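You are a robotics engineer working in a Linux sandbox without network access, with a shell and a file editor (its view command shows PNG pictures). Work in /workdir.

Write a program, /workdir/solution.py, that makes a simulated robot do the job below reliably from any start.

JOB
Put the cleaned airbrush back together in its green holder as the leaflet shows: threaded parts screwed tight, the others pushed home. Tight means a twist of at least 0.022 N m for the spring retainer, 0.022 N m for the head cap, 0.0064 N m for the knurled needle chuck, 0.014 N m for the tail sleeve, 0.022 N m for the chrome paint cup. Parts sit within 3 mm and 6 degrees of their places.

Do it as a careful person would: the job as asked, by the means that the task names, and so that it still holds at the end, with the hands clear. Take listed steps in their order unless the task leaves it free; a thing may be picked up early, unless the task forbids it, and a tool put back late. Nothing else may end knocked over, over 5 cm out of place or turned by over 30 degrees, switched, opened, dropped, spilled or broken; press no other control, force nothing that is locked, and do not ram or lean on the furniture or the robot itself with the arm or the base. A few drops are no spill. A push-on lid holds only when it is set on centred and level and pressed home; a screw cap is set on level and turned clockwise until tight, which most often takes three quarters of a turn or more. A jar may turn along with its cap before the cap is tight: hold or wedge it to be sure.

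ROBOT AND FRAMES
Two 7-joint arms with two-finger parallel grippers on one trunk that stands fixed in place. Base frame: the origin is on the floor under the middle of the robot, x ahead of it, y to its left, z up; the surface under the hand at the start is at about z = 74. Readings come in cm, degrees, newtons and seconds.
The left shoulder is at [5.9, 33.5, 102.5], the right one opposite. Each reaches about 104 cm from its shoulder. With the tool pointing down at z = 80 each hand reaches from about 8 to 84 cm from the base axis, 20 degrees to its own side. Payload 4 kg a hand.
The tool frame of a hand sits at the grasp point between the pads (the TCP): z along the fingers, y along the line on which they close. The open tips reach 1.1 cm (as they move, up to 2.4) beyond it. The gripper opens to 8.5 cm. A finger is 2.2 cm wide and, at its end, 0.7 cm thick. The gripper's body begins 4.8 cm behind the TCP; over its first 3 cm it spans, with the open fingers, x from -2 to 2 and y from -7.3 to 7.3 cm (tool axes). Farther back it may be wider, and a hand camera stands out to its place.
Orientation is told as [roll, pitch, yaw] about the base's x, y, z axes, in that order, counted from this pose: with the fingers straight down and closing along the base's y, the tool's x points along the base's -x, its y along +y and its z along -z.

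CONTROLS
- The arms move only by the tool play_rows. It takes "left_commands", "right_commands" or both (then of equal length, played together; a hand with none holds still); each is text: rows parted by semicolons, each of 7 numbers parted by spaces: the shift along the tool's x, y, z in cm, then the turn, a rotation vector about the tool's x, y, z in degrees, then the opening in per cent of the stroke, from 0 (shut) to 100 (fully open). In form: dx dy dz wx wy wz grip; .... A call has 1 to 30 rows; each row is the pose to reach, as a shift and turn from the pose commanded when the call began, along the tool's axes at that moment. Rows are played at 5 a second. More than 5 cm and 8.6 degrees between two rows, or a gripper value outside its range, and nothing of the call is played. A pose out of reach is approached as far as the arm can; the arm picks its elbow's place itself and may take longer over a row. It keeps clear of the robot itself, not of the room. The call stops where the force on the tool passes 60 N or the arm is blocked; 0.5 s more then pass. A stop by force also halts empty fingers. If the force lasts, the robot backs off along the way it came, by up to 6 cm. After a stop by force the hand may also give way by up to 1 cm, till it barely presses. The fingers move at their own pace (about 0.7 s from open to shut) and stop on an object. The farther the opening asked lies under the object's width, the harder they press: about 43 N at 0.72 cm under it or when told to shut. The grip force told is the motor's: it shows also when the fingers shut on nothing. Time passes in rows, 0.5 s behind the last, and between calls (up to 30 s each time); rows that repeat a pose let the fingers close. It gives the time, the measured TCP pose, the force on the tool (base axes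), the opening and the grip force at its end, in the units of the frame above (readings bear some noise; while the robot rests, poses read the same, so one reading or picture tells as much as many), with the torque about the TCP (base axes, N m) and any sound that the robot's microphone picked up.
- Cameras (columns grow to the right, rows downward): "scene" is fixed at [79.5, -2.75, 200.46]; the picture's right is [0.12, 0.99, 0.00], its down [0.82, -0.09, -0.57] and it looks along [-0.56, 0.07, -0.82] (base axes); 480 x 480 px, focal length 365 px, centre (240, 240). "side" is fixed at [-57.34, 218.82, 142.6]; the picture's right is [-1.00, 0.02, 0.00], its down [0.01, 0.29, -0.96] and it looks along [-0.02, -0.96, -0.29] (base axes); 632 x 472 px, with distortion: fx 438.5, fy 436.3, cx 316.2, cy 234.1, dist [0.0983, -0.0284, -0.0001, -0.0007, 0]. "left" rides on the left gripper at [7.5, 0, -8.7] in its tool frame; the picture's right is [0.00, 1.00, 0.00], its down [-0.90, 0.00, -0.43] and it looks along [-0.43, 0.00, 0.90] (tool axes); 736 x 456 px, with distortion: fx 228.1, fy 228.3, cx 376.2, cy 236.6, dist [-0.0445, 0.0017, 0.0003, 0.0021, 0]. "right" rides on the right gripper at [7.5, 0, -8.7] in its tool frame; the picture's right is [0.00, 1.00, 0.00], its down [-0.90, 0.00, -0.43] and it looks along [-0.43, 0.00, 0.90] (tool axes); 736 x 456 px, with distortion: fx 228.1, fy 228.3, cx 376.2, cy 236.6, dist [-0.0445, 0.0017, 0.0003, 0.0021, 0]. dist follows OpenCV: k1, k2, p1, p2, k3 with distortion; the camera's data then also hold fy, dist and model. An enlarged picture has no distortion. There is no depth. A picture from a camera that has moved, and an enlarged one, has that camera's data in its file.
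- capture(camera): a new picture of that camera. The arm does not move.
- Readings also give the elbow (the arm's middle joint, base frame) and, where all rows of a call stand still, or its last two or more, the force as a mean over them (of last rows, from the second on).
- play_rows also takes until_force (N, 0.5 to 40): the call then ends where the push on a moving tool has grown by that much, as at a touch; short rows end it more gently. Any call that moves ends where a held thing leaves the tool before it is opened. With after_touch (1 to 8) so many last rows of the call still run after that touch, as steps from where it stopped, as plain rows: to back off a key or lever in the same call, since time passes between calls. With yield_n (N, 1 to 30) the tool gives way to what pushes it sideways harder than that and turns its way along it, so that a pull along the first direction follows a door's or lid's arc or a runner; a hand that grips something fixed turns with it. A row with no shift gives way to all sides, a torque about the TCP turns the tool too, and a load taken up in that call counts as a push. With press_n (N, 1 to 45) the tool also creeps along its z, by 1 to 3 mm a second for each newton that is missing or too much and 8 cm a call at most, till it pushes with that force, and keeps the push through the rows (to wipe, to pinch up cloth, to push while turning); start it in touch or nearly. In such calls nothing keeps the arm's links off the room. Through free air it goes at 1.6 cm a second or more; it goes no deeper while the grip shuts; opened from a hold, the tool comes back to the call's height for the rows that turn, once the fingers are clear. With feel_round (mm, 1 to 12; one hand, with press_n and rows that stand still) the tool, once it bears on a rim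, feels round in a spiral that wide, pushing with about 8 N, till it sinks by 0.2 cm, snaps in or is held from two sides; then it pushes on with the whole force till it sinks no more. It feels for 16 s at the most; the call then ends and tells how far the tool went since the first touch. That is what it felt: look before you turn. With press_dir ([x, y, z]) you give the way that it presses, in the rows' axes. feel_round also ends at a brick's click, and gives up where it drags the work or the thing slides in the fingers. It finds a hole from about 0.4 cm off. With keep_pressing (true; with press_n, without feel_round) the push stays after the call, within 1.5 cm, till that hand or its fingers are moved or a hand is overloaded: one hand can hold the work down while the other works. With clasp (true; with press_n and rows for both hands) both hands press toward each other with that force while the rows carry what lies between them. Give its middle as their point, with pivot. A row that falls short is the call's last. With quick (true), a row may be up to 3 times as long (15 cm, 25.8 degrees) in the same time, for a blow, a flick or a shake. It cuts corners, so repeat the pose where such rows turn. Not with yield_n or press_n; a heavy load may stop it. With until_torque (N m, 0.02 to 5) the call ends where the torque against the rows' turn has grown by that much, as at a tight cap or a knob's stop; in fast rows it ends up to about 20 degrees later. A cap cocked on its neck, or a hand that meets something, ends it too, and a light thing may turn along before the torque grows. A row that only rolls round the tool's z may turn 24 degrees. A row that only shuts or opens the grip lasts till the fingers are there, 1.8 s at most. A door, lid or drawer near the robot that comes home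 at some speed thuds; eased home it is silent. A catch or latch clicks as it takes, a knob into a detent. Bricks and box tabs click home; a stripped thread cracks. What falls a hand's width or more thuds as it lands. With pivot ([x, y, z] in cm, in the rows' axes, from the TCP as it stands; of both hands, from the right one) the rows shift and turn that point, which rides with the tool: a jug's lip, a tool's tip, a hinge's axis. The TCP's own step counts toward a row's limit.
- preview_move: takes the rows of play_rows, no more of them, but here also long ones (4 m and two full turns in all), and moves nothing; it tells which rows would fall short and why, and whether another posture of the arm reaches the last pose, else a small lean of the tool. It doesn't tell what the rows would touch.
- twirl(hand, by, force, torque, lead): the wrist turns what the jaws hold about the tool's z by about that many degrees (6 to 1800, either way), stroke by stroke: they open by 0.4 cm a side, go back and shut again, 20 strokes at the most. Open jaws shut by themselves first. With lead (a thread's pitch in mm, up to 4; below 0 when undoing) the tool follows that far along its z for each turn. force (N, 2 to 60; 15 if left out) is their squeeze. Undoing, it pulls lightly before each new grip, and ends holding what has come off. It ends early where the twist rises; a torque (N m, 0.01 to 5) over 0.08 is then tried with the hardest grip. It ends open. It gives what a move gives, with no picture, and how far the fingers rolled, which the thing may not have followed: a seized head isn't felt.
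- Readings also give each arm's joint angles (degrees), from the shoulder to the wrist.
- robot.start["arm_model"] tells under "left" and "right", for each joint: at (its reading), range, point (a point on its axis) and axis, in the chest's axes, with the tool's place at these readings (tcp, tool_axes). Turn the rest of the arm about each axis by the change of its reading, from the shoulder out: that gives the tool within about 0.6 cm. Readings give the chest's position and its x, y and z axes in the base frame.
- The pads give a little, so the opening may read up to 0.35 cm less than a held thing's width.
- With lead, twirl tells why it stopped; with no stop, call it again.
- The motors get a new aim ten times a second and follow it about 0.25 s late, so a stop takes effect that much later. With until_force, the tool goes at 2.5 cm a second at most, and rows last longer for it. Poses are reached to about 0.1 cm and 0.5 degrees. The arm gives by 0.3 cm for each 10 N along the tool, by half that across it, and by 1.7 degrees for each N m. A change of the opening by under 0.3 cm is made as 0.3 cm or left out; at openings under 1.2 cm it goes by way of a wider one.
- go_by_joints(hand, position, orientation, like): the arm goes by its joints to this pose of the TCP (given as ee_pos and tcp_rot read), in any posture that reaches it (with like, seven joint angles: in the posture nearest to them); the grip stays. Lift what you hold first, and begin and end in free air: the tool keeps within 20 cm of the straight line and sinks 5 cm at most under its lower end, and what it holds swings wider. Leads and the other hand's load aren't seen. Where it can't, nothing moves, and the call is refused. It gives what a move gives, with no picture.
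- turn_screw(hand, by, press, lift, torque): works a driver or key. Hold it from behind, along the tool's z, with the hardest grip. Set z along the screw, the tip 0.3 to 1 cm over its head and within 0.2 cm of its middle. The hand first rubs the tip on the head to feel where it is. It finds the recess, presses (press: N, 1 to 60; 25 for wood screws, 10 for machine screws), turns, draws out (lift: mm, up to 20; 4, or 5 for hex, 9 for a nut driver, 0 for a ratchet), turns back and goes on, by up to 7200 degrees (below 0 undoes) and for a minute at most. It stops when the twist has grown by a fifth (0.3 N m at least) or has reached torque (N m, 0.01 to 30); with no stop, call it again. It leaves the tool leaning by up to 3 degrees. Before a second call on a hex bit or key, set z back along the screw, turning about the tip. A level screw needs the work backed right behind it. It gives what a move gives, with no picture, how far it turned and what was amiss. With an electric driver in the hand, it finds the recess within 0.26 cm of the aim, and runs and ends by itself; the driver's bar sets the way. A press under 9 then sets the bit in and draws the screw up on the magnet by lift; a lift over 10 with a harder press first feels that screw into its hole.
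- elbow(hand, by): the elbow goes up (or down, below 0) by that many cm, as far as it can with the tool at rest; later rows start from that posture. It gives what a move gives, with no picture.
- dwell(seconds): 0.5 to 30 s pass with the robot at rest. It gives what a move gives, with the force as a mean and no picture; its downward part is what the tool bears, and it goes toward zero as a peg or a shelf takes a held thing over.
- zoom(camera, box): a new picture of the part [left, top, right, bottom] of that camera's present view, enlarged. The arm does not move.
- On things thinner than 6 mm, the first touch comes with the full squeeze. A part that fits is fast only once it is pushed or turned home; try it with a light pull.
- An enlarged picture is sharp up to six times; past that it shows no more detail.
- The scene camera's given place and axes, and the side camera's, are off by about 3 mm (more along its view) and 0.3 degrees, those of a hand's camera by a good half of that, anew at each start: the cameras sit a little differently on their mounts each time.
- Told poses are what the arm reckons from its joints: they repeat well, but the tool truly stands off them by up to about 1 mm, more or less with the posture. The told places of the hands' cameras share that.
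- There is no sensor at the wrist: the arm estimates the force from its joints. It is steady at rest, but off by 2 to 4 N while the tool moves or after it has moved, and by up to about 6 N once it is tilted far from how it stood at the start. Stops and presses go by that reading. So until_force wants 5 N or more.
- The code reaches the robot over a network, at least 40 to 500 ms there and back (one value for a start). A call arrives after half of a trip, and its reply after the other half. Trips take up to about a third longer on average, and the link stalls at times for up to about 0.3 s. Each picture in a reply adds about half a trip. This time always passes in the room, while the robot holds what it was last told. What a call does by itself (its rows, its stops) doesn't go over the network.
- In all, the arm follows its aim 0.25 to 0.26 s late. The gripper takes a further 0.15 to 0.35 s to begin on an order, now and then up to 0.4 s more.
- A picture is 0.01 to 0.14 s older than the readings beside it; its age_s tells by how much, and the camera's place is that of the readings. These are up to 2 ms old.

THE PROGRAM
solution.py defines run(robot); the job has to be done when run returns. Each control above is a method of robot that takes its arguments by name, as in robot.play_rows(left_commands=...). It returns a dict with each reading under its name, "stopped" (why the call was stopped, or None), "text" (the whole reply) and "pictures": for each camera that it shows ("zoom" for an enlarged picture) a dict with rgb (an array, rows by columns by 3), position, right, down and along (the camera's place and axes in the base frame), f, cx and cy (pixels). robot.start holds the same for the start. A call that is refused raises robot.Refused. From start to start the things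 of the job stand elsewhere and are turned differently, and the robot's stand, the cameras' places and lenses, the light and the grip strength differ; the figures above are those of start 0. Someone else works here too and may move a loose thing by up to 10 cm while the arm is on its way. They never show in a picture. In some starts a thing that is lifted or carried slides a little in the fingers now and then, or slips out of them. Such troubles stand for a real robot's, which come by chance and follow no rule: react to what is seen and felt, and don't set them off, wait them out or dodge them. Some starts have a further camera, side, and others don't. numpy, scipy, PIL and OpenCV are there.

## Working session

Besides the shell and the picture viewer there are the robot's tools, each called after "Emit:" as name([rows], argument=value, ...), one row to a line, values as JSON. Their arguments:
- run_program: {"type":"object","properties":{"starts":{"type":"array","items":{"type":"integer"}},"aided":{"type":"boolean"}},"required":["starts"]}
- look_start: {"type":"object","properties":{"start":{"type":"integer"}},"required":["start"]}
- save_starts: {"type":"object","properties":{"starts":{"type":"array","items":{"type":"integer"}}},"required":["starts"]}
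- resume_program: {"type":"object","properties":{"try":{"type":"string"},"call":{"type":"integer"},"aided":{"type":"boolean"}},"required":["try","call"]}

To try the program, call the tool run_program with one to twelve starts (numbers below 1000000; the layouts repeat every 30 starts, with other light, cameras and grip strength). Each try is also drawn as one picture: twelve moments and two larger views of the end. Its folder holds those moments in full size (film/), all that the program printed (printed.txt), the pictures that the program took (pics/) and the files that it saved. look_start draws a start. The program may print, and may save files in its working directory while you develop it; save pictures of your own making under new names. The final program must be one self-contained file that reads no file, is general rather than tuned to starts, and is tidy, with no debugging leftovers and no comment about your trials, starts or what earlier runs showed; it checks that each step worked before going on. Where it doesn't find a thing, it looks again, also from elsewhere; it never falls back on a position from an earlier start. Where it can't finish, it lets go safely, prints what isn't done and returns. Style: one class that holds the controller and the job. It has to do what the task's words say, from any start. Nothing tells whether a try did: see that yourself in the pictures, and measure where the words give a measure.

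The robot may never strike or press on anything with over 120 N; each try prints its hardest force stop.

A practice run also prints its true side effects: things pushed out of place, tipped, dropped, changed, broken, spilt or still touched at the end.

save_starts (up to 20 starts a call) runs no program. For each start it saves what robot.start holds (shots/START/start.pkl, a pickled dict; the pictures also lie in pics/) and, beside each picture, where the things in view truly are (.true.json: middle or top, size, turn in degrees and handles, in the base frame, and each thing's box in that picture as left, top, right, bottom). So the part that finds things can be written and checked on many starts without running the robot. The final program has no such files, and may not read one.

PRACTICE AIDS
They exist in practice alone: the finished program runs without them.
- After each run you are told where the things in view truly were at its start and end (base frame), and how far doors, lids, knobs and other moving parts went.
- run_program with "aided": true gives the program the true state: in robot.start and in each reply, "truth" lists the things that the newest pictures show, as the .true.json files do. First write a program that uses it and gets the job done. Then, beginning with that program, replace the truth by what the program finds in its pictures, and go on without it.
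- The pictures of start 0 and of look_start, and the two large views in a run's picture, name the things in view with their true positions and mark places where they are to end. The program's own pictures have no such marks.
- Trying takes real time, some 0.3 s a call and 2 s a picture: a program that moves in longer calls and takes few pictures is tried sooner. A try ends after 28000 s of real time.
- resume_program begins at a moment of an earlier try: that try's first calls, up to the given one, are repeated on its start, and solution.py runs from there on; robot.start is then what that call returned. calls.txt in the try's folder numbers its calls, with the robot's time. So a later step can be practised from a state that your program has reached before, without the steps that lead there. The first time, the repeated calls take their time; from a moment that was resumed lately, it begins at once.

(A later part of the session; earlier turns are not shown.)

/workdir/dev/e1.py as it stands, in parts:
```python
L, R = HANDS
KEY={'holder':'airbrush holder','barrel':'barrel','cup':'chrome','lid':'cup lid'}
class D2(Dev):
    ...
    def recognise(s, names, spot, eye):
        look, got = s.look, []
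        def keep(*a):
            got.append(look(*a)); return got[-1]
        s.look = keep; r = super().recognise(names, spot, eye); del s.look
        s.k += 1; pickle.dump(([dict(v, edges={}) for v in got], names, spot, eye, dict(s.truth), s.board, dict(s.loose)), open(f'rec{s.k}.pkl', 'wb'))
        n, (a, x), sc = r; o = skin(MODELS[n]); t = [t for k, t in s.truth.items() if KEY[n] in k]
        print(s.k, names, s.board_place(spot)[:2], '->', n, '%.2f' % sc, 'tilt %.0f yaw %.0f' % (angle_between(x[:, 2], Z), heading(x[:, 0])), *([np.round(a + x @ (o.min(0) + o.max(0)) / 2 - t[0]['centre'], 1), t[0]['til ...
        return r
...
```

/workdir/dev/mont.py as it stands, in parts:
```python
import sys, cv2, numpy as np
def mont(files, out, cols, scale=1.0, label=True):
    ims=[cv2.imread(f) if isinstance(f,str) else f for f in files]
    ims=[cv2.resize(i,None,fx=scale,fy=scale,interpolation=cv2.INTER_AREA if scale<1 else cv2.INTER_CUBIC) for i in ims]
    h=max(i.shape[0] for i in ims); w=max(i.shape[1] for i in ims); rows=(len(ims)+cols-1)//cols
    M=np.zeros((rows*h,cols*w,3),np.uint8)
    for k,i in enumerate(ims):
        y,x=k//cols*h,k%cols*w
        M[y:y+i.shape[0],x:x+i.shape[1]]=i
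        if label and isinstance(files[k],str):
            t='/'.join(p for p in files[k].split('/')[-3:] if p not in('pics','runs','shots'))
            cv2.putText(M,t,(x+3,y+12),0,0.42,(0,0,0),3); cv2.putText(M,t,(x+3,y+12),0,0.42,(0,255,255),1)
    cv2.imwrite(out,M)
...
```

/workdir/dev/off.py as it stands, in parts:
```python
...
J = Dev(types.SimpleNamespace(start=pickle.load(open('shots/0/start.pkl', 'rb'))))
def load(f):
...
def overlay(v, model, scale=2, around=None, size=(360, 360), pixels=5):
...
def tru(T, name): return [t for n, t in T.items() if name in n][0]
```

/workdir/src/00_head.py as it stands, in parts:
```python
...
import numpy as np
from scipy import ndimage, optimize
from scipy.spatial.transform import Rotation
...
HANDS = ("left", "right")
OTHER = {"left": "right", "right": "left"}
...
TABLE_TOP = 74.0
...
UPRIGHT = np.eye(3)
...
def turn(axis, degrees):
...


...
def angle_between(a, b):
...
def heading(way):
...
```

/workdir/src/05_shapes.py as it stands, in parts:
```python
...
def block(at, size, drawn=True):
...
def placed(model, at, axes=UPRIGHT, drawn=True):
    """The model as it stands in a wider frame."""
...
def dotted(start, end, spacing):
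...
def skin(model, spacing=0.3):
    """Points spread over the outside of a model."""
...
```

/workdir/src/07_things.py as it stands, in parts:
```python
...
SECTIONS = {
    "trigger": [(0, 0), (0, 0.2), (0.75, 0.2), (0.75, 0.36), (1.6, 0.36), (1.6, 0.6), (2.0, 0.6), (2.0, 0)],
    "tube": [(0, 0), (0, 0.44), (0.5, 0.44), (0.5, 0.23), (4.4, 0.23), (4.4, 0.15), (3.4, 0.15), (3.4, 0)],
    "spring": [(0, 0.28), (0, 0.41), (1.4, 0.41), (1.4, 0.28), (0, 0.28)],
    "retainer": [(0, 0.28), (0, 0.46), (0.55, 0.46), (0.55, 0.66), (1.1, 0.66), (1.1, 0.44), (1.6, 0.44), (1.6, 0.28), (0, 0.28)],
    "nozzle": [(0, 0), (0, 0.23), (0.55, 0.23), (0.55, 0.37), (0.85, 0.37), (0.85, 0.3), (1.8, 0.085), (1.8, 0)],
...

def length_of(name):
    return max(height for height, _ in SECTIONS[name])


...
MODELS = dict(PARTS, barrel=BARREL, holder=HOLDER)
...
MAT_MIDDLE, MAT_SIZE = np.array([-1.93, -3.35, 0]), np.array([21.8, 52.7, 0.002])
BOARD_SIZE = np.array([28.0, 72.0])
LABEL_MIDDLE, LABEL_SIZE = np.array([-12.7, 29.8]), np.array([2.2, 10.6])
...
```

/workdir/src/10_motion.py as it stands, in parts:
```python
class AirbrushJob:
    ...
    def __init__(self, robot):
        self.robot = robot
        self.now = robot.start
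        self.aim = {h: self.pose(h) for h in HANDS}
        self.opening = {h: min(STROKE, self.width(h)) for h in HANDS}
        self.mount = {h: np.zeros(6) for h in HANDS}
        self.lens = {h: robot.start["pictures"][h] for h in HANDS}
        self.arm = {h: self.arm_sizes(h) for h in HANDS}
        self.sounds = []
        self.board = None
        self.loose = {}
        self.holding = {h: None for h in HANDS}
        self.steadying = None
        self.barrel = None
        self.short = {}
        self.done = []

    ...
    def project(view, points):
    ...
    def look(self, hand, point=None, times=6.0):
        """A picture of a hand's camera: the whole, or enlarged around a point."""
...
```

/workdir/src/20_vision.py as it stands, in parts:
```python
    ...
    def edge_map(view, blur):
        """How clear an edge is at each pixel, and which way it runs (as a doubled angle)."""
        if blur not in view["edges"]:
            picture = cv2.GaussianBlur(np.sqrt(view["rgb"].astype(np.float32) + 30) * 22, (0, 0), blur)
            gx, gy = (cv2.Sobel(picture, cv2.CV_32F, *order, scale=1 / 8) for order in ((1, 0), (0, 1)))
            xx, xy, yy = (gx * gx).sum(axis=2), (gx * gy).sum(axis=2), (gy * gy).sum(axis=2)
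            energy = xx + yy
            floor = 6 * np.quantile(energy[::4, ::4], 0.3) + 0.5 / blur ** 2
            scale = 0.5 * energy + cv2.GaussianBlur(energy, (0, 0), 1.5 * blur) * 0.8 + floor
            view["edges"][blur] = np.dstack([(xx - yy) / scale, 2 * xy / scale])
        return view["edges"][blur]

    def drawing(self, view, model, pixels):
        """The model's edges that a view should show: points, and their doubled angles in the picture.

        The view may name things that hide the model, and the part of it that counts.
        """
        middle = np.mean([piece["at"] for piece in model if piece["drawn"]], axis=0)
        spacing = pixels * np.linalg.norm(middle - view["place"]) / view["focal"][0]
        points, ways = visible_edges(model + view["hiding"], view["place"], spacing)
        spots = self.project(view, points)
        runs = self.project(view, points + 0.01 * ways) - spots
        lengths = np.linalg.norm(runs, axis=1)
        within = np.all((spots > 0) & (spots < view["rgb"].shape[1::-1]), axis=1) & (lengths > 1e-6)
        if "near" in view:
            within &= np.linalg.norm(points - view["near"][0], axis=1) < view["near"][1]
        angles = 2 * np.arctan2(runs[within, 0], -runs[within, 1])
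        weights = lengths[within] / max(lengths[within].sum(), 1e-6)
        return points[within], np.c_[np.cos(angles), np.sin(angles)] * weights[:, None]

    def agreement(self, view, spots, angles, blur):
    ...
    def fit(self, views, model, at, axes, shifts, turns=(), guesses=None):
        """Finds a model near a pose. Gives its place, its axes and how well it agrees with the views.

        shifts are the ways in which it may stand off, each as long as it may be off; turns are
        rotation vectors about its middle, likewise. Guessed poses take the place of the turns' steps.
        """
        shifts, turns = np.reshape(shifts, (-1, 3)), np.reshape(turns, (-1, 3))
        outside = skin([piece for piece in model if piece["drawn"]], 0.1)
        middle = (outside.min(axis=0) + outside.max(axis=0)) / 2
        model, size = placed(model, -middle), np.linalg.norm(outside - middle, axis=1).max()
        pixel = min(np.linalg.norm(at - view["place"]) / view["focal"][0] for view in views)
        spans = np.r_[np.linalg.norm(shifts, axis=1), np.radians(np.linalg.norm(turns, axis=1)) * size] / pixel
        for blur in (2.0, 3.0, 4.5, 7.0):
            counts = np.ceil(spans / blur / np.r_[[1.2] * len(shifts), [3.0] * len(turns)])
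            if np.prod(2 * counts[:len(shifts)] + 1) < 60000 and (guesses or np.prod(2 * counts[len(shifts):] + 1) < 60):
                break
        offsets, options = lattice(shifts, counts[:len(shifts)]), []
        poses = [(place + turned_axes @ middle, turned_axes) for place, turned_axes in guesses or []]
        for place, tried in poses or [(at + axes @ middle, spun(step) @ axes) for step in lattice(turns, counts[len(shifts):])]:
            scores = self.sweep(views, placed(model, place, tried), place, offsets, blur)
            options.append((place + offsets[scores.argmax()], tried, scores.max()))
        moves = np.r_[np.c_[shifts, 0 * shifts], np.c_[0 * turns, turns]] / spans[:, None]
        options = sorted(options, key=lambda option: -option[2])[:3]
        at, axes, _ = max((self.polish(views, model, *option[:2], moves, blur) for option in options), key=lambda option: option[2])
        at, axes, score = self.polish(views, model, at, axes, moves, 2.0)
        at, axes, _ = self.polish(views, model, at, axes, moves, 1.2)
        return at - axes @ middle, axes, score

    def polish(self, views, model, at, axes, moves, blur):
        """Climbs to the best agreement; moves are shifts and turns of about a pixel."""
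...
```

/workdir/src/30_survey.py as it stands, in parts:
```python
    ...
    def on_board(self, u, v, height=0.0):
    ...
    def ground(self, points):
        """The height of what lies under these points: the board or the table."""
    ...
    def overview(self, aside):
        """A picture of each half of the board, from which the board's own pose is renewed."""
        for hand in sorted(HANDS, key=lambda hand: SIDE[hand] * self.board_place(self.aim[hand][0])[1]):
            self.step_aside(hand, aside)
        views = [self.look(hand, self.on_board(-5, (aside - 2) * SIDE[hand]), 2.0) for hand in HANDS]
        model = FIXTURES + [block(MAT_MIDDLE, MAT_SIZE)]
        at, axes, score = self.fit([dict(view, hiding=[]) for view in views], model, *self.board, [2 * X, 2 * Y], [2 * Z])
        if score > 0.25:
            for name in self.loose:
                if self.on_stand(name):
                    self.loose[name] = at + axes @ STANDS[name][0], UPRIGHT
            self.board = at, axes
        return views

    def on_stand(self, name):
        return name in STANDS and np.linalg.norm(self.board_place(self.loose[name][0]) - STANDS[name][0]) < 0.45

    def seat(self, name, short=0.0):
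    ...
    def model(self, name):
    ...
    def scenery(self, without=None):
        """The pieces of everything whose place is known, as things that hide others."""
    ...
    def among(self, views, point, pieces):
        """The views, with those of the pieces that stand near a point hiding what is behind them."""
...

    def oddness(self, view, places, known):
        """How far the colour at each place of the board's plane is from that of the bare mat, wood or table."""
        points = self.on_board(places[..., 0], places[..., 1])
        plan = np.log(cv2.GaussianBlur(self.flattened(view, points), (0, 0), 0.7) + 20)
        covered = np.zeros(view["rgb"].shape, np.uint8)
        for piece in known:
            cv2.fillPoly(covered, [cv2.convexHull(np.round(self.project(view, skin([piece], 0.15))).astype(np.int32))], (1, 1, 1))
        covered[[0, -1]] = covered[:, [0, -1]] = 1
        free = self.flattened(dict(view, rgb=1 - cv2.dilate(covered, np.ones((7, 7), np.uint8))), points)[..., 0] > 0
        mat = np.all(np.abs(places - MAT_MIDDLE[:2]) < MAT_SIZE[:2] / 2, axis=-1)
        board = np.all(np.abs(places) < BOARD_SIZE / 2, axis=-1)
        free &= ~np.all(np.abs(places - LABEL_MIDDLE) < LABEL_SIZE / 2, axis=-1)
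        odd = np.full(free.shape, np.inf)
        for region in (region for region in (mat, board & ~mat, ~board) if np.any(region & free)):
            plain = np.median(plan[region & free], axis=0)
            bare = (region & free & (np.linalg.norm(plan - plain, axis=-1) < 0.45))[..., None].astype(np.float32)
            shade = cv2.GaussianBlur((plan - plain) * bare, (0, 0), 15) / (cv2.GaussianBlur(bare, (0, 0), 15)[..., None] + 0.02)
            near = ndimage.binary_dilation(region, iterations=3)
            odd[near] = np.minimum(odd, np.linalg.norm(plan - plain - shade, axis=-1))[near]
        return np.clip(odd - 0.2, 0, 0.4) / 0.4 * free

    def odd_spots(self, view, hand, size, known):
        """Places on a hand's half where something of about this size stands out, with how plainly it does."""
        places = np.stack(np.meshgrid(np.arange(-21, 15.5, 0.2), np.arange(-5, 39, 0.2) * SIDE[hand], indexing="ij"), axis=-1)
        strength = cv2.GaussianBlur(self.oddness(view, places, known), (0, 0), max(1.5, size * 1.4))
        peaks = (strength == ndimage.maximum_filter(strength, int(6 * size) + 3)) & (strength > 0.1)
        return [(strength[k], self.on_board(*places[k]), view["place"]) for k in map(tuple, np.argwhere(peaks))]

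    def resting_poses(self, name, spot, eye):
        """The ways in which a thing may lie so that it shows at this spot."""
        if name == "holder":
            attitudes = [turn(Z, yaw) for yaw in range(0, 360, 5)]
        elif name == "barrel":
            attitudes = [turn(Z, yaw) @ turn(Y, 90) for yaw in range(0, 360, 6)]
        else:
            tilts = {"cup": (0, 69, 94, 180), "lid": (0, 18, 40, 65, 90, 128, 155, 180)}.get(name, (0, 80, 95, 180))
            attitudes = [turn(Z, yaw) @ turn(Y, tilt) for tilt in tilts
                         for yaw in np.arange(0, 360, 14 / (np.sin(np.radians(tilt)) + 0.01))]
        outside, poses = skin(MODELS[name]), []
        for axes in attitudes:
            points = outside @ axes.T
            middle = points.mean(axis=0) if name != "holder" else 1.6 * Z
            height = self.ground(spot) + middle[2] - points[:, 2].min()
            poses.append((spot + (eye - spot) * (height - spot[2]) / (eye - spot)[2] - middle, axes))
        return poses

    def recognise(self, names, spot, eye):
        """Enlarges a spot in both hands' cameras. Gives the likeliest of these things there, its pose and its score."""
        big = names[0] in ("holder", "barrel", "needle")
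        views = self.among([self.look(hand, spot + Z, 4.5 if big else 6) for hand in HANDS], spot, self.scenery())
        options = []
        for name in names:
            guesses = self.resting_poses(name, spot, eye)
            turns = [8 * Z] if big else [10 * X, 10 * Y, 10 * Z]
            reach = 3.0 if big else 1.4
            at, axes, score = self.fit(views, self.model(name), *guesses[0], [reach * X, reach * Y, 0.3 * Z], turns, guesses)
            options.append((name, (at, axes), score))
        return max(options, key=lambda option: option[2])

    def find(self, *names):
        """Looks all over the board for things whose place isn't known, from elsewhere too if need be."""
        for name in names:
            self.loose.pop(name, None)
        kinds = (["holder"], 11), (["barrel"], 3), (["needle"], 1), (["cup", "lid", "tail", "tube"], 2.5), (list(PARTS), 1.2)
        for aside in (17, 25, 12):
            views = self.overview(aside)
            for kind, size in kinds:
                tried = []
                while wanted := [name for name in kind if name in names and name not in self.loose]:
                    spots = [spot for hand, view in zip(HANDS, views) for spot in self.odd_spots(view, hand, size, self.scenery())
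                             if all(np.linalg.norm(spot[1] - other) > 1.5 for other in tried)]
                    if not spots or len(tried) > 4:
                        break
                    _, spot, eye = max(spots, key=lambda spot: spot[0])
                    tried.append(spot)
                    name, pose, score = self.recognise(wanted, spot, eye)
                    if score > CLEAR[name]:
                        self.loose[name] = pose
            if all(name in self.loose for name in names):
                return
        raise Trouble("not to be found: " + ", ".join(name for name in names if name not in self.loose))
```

View /workdir/v/a.png

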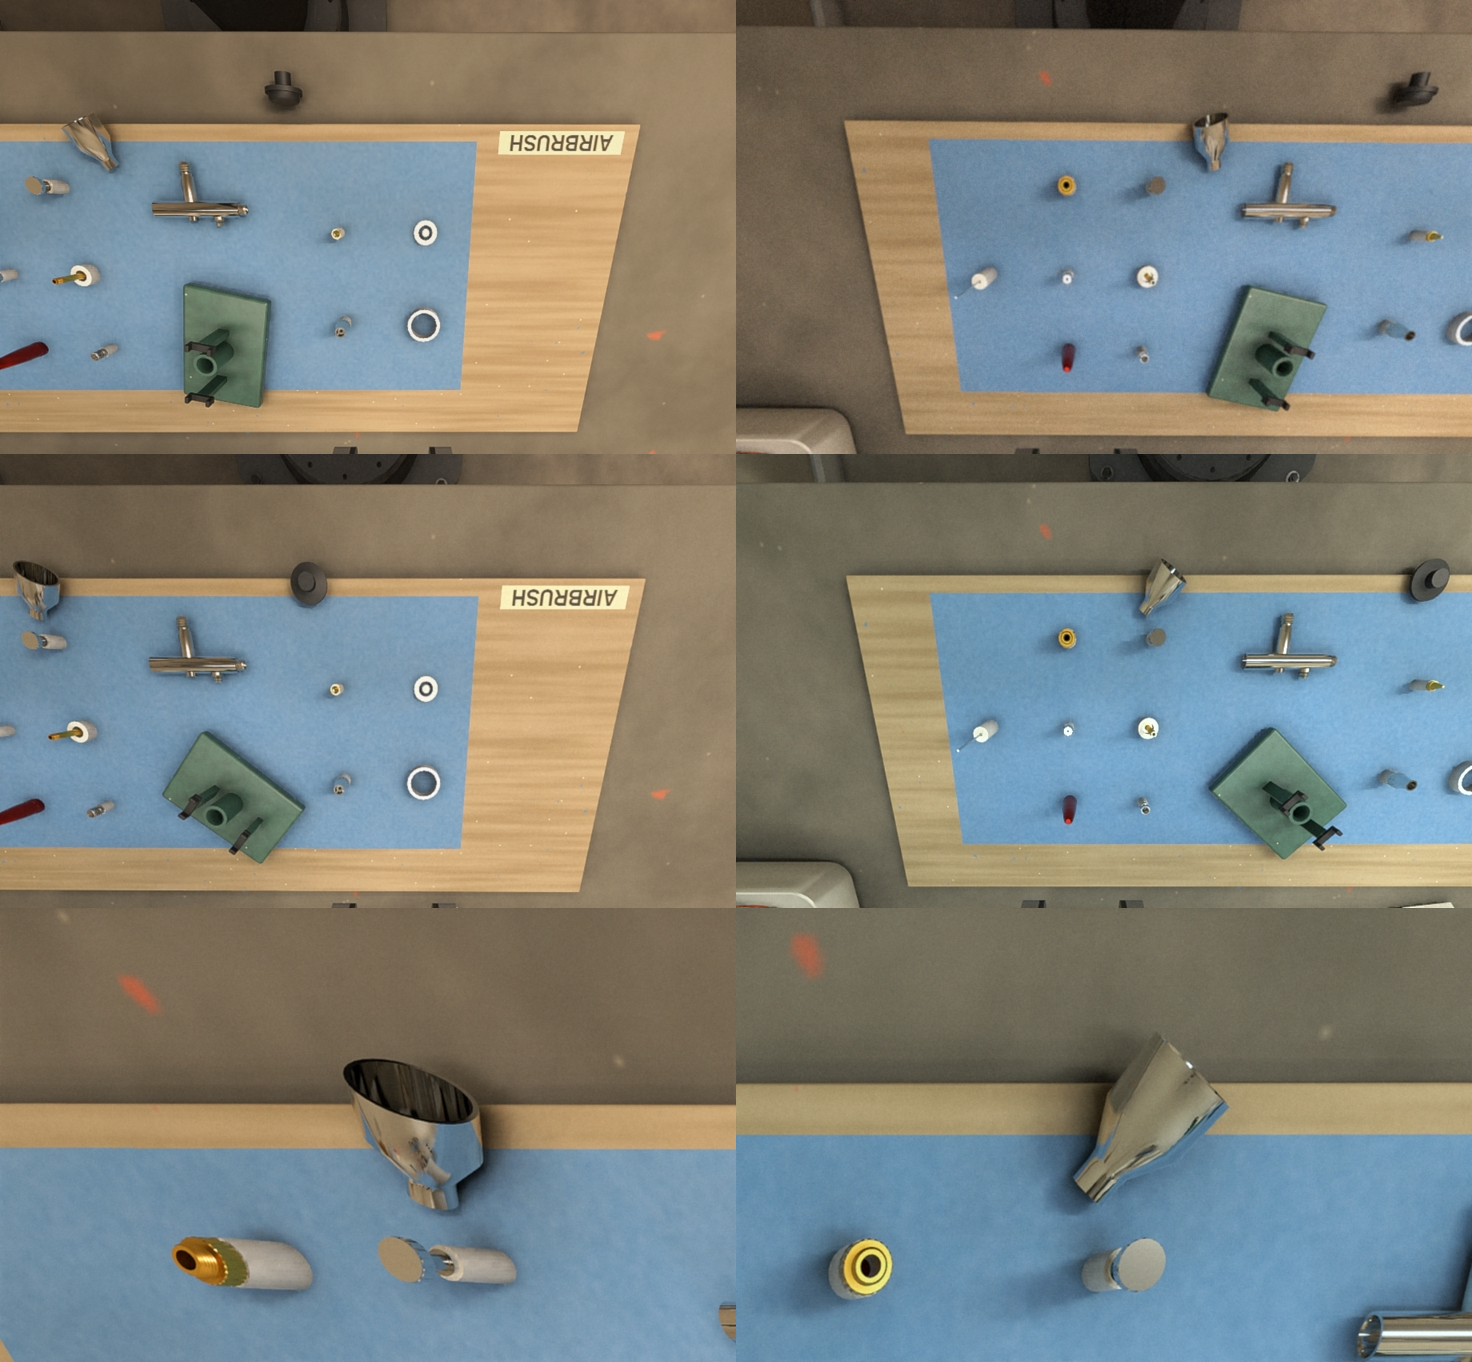

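```bash
cd /workdir && cat > /tmp/a.py <<'E'
exec(open('/workdir/dev/off.py').read())
import cProfile, pstats, time
V,names,spot,eye,T,J.board,J.loose=pickle.load(open('runs/046_start12/rec24.pkl','rb'))
V=J.among(V,spot,J.scenery()); t=tru(T,'chrome'); print(t['centre'],spot,eye)
G=J.resting_poses('cup',spot,eye); print(len(G), len(V[0]['hiding']))
for g in G[::8]: print(g[0]+g[1][:,2]*1.7)
pr=cProfile.Profile(); pr.enable()
r=J.fit(V,MODELS['cup'],*G[0],[1.4*X,1.4*Y,0.3*Z],[10*X,10*Y,10*Z],G)
pr.disable(); pstats.Stats(pr).sort_stats('cumtime').print_stats(14); print(r)
ax=turn(Z,160)@turn(Y,69); at=np.array(t['centre'])-ax[:,2]*1.7
r2=J.fit(V,MODELS['cup'],at,ax,[.6*X,.6*Y,0.3*Z],[10*X,10*Y,30*Z]); print(r2, heading(r2[1][:,2]))
cv2.imwrite('v/a.png',np.hstack([overlay(v,placed(MODELS['cup'],*q[:2]),2,size=(400,400)) for q in (r,r2) for v in V]))
E
python3 /tmp/a.py 2>&1 | cut -c1-160 | grep -v "^$"
```

```text
[39.3, -17.9, 76.0] [ 39.6  -18.84  74.9 ] [ 44.57 -31.53 114.87]
53 18
[ 39.87 -19.66  76.6 ]
[ 39.97 -20.07  76.03]
[ 40.36 -18.73  76.03]
[ 39.01 -19.03  76.03]
[ 39.67 -20.1   76.33]
[ 40.58 -19.05  76.33]
[ 39.27 -18.58  76.33]
         218387 function calls (218312 primitive calls) in 2.546 seconds
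   Ordered by: cumulative time
   List reduced from 215 to 14 due to restriction <14>
   ncalls  tottime  percall  cumtime  percall filename:lineno(function)
        1    0.002    0.002    2.546    2.546 <string>:628(fit)
       53    0.700    0.013    2.253    0.043 <string>:616(sweep)
     2180    0.105    0.000    0.728    0.000 <string>:607(agreement)
      116    0.013    0.000    0.722    0.006 <string>:589(drawing)
      116    0.026    0.000    0.677    0.006 <string>:155(visible_edges)
     2204    0.275    0.000    0.447    0.000 <string>:115(inside)
     7242    0.426    0.000    0.426    0.000 {method 'reduce' of 'numpy.ufunc' objects}
     2180    0.337    0.000    0.337    0.000 {remap}
        5    0.000    0.000    0.281    0.056 <string>:656(polish)
     2180    0.039    0.000    0.236    0.000 <string>:576(edge_map)
     1037    0.026    0.000    0.179    0.000 <string>:660(mismatch)
(array([ 41.37, -20.31,  75.65]), array([[-0.3 , -0.2 , -0.93],
       [ 0.55, -0.83,  0.  ],
       [-0.78, -0.51,  0.37]]), np.float64(0.3106549382209778))
(array([ 40.72, -18.64,  75.69]), array([[-0.35, -0.56, -0.75],
       [ 0.12, -0.82,  0.56],
       [-0.93,  0.11,  0.35]]), np.float64(0.5640265345573425)) 143.27328816471686
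```

View /workdir/v/a.png

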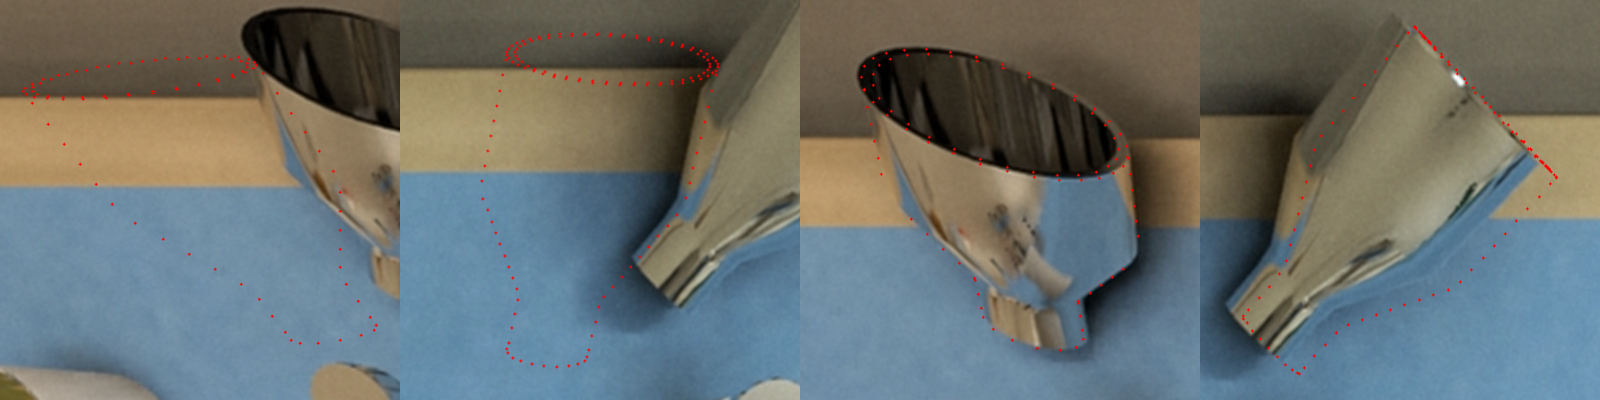

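```bash
cd /workdir && python3 - <<'E'
p='src/30_survey.py'; s=open(p).read()
a=s.index('    def resting_poses'); b=s.index('    def find(self')
s=s[:a]+'''    def resting_poses(self, name, spot, eye):
        """The ways in which a thing may lie so that it shows at this spot, in groups that look alike."""
        if name == "holder":
            groups = [[turn(Z, yaw + half) for yaw in range(0, 180, 6)] for half in (0, 180)]
        elif name == "barrel":
            groups = [[turn(Z, yaw) @ turn(Y, side) for yaw in range(0, 360, 8)] for side in (90, -90)]
        else:
            groups = [[turn(Z, yaw) @ turn(Y, tilt) for yaw in np.arange(0, 360, 16 / (np.sin(np.radians(tilt)) + 0.01))]
                      for tilt in RESTING_TILTS[name]]
        outside = skin(MODELS[name])

        def resting(axes):
            points = outside @ axes.T
            middle = (points.min(axis=0) + points.max(axis=0)) / 2 if name != "holder" else 1.6 * Z
            height = self.ground(spot) + middle[2] - points[:, 2].min()
            return spot + (eye - spot) * (height - spot[2]) / (eye - spot)[2] - middle, axes

        return [[resting(axes) for axes in group] for group in groups]

    def recognise(self, names, spot, hand, eye):
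        """Enlarges a spot in both hands' cameras. Gives the likeliest of these things there, its pose and its score."""
        big = names[0] in ("holder", "barrel", "needle")
        near, far = self.among([self.look(h, spot + Z, 4 if big else 6) for h in (hand, OTHER[hand])], spot, self.scenery())
        reach = 3.5 if big else 2.2
        turns = [8 * Z] if big else [10 * X, 10 * Y, 10 * Z]
        options = []
        for name in names:
            for guesses in self.resting_poses(name, spot, eye):
                at, axes, score = self.fit([near], self.model(name), *guesses[0], [reach * X, reach * Y], turns, guesses)
                check = self.fit([far], self.model(name), at, axes, [0.5 * X, Y])[2]
                options.append((name, (at, axes), (score + check) / 2))
        return max(options, key=lambda option: option[2])

'''+s[b:]
s=s.replace('''                    _, spot, eye = max(spots, key=lambda spot: spot[0])
                    tried.append(spot)
                    name, pose, score = self.recognise(wanted, spot, eye)
''','''                    _, spot, hand, eye = max(spots, key=lambda spot: spot[0])
                    tried.append(spot)
                    name, pose, score = self.recognise(wanted, spot, hand, eye)
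''')
s=s.replace('''self.on_board(*places[k]), view["place"]) for k''','''self.on_board(*places[k]), hand, view["place"]) for k''')
s=s.replace('''        free &= ~np.all(np.abs(places - LABEL_MIDDLE) < LABEL_SIZE / 2, axis=-1)
''','''        free &= ~np.all(np.abs(places - LABEL_MIDDLE) < LABEL_SIZE / 2, axis=-1)
        free &= points[..., 0] > self.table_edge + 0.9
''')
s=s.replace('''            self.board = at, axes
        return views
''','''            self.board = at, axes
        if self.table_edge is None:
            edge = np.r_[self.on_board(-20, 0)[:2], TABLE_TOP]
            self.table_edge = self.fit(views, [block((0, 0, 0), (0.002, 70, 0.002))], edge, UPRIGHT, [3.5 * X])[0][0]
        return views
''')
open(p,'w').write(s)
p='src/10_motion.py'; s=open(p).read()
s=s.replace('''        self.board = None
''','''        self.board = None
        self.table_edge = None
''')
open(p,'w').write(s)
p='src/07_things.py'; s=open(p).read()
s=s.replace('''

def length_of''','''
# How far from upright a loose part may come to rest.
RESTING_TILTS = dict.fromkeys(SECTIONS, (0, 90, 180)) | dict(
    trigger=(76, 180), tube=(0, 93), nozzle=(0, 76, 104), needle=(90,), tail=(0, 92), cup=(69, 94, 180), lid=(0, 18, 40, 65, 90, 128, 155, 180))


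def length_of''',1)
open(p,'w').write(s)
E
cat > /tmp/a.py <<'E'
exec(open('/workdir/dev/off.py').read())
import time
KEY={'holder':'airbrush holder','barrel':'barrel','cup':'chrome','lid':'cup lid'}
for f in ('12/rec24','12/rec21','12/rec20','12/rec1','4/rec1','4/rec2','4/rec3','4/rec4','4/rec5','4/rec6','3/rec25','3/rec8'):
    V,names,spot,eye,T,J.board,J.loose=pickle.load(open(f'runs/046_start{f}.pkl','rb'))
    hand=min((0,1),key=lambda k:np.linalg.norm(V[k]['place']-eye)); J.look=lambda h,*a: V[HANDS.index(h)]
    if names[0] in ('cup','lid'): names=['cup','lid']
    t0=time.time(); n,(a,x),sc=J.recognise(names,spot,HANDS[hand],eye); o=skin(MODELS[n]); t=tru(T,KEY[n])
    print(f,n,'%.2f %.1fs'%(sc,time.time()-t0),'tilt %.0f yaw %.0f'%(angle_between(x[:,2],Z),heading(x[:,0])),np.round(a+x@(o.min(0)+o.max(0))/2-t['centre'],1),t['tilt'],t['yaw'])
E
python3 /tmp/a.py 2>&1 | cut -c1-160 | grep -v "^$"
```

```text
12/rec24 cup 0.56 8.1s tilt 98 yaw 186 [-1.7 -3.3  0.3] 69 -36.0
12/rec21 lid 0.87 7.0s tilt 1 yaw 357 [0. 0. 0.] 0 173.0
12/rec20 barrel 0.52 4.9s tilt 90 yaw 1 [0.6 0.4 0. ] 89 0.0
12/rec1 holder 0.63 14.9s tilt 0 yaw 319 [0.1 0.1 0.1] 0 -131.0
4/rec1 holder 0.63 14.3s tilt 0 yaw 119 [-0.   0.2  0.1] 0 28.0
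4/rec2 barrel 0.25 6.9s tilt 90 yaw 0 [-4.2 25.3  0. ] 89 0.0
4/rec3 barrel 0.26 6.4s tilt 90 yaw 0 [-8.7 17.7 -0.9] 89 0.0
4/rec4 barrel 0.51 5.7s tilt 90 yaw 0 [0.6 0.5 0. ] 89 0.0
4/rec5 cup 0.66 7.6s tilt 69 yaw 320 [-0.   0.1  0. ] 69 140.0
4/rec6 lid 0.72 7.5s tilt 125 yaw 319 [0. 0. 0.] 128 67.0
3/rec25 cup 0.64 5.7s tilt 99 yaw 212 [-3.2 15.4 -0.6] 69 19.0
3/rec8 cup 0.58 6.9s tilt 69 yaw 178 [ -8.7 -13.8  -0.9] 69 19.0
```

```bash
cd /workdir && python3 - <<'E'
p='src/20_vision.py'; s=open(p).read()
s=s.replace('''        weights = lengths[within] / max(lengths[within].sum(), 1e-6)
        return points[within], np.c_[np.cos(angles), np.sin(angles)] * weights[:, None]
''','''        spots, lengths = spots[within], lengths[within] * spacing / 0.01
        crowding = np.exp(-spatial.distance.cdist(spots, spots, "sqeuclidean") / pixels ** 2) @ lengths
        weights = lengths / np.maximum(crowding, 1.77 * pixels)
        return points[within], np.c_[np.cos(angles), np.sin(angles)] * weights[:, None] / max(weights.sum(), 1e-6)
''')
s=s.replace('''        for blur in (2.0, 3.0, 4.5, 7.0):
            counts = np.ceil(spans / blur / np.r_[[1.2] * len(shifts), [3.0] * len(turns)])
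            if np.prod(2 * counts[:len(shifts)] + 1) < 60000 and (guesses or np.prod(2 * counts[len(shifts):] + 1) < 60):
                break
''','''        for blur in (2.0, 3.0, 4.5, 7.0, 10.0):
            counts = np.ceil(spans / blur / np.r_[[1.2] * len(shifts), [3.0] * len(turns)])
            steps = 2 * counts + 1
            if np.prod(steps[:len(shifts)]) < 60000 and (blur * pixel > 0.14 if guesses else np.prod(steps[len(shifts):]) < 60):
                break
''')
s=s.replace('''        at, axes, score = self.polish(views, model, at, axes, moves, 2.0)
''','''        if blur > 5:
            at, axes, _ = self.polish(views, model, at, axes, moves, 3.0)
        at, axes, score = self.polish(views, model, at, axes, moves, 2.0)
''')
s=s.replace('''            view["edges"][blur] = np.dstack([(xx - yy) / scale, 2 * xy / scale])
''','''            edges = np.dstack([(xx - yy) / scale, 2 * xy / scale])
            for line in view.get("known lines", []):
                along = line[-1] - line[0]
                angle = 2 * np.arctan2(along[0], -along[1])
                strip = cv2.polylines(np.zeros(scale.shape, np.uint8), [np.round(line).astype(np.int32)], False, 1,
                                      int(4 * blur + view["focal"][0] / 100))
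                edges[(strip > 0) & (edges @ [np.cos(angle), np.sin(angle)] > 0.9 * np.linalg.norm(edges, axis=2))] = 0
            view["edges"][blur] = edges
''')
open(p,'w').write(s)
p='src/00_head.py'; s=open(p).read()
s=s.replace("from scipy import ndimage, optimize","from scipy import ndimage, optimize, spatial")
open(p,'w').write(s)
p='src/30_survey.py'; s=open(p).read()
s=s.replace('''    def oddness(''','''    def without_borders(self, views):
        """The views, with the straight borders of the mat, the board and the table left out of account."""
        lines = [np.array([[self.table_edge, y, TABLE_TOP] for y in (-60, 60)])]
        for middle, size in ((MAT_MIDDLE[:2], MAT_SIZE[:2]), (0, BOARD_SIZE)):
            corners = self.on_board(*(middle + size / 2 * [(1, 1), (1, -1), (-1, -1), (-1, 1), (1, 1)]).T)
            lines += [corners[k:k + 2] for k in range(4)]
        marked = []
        for view in views:
            seen = [dotted(*line, 0.5)[0] for line in lines]
            seen = [self.project(view, points[(points - view["place"]) @ view["axes"][:, 2] > 5]) for points in seen]
            marked.append({**view, "edges": {}, "known lines": [line for line in seen if len(line) > 1]})
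        return marked

    def oddness(''')
s=s.replace('''        near, far = self.among([self.look(h, spot + Z, 4 if big else 6) for h in (hand, OTHER[hand])], spot, self.scenery())
''','''        views = [self.look(h, spot + Z, 4 if big else 6) for h in (hand, OTHER[hand])]
        near, far = self.without_borders(self.among(views, spot, self.scenery()))
''')
open(p,'w').write(s)
E
sed -i 's/^    hand=min/    J.table_edge=J.on_board(-20.5,0)[0]; hand=min/' /tmp/a.py; python3 /tmp/a.py 2>&1 | cut -c1-160 | grep -v "^$"
```

```text
12/rec24 cup 0.57 3.5s tilt 68 yaw 166 [-0.2 -0.2  0. ] 69 -36.0
12/rec21 lid 0.89 3.2s tilt 0 yaw 2 [0. 0. 0.] 0 173.0
12/rec20 barrel 0.57 3.9s tilt 90 yaw 1 [0.6 0.4 0. ] 89 0.0
12/rec1 holder 0.69 3.9s tilt 0 yaw 319 [0.1 0.1 0.1] 0 -131.0
4/rec1 holder 0.68 4.5s tilt 0 yaw 118 [0.1 0.1 0.1] 0 28.0
4/rec2 barrel 0.27 3.3s tilt 90 yaw 358 [-3.8 25.4  0. ] 89 0.0
4/rec3 barrel 0.30 2.3s tilt 90 yaw 1 [-10.8  16.6  -0.9] 89 0.0
4/rec4 barrel 0.58 2.9s tilt 90 yaw 0 [0.6 0.5 0. ] 89 0.0
4/rec5 cup 0.64 2.7s tilt 69 yaw 341 [-0.   0.1  0. ] 69 140.0
4/rec6 lid 0.72 2.7s tilt 125 yaw 314 [0. 0. 0.] 128 67.0
3/rec25 lid 0.70 2.8s tilt 90 yaw 259 [-0.  -0.2 -0. ] 90 -92.0
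3/rec8 lid 0.29 2.8s tilt 71 yaw 151 [ -6.7 -28.9   0. ] 90 -92.0
```

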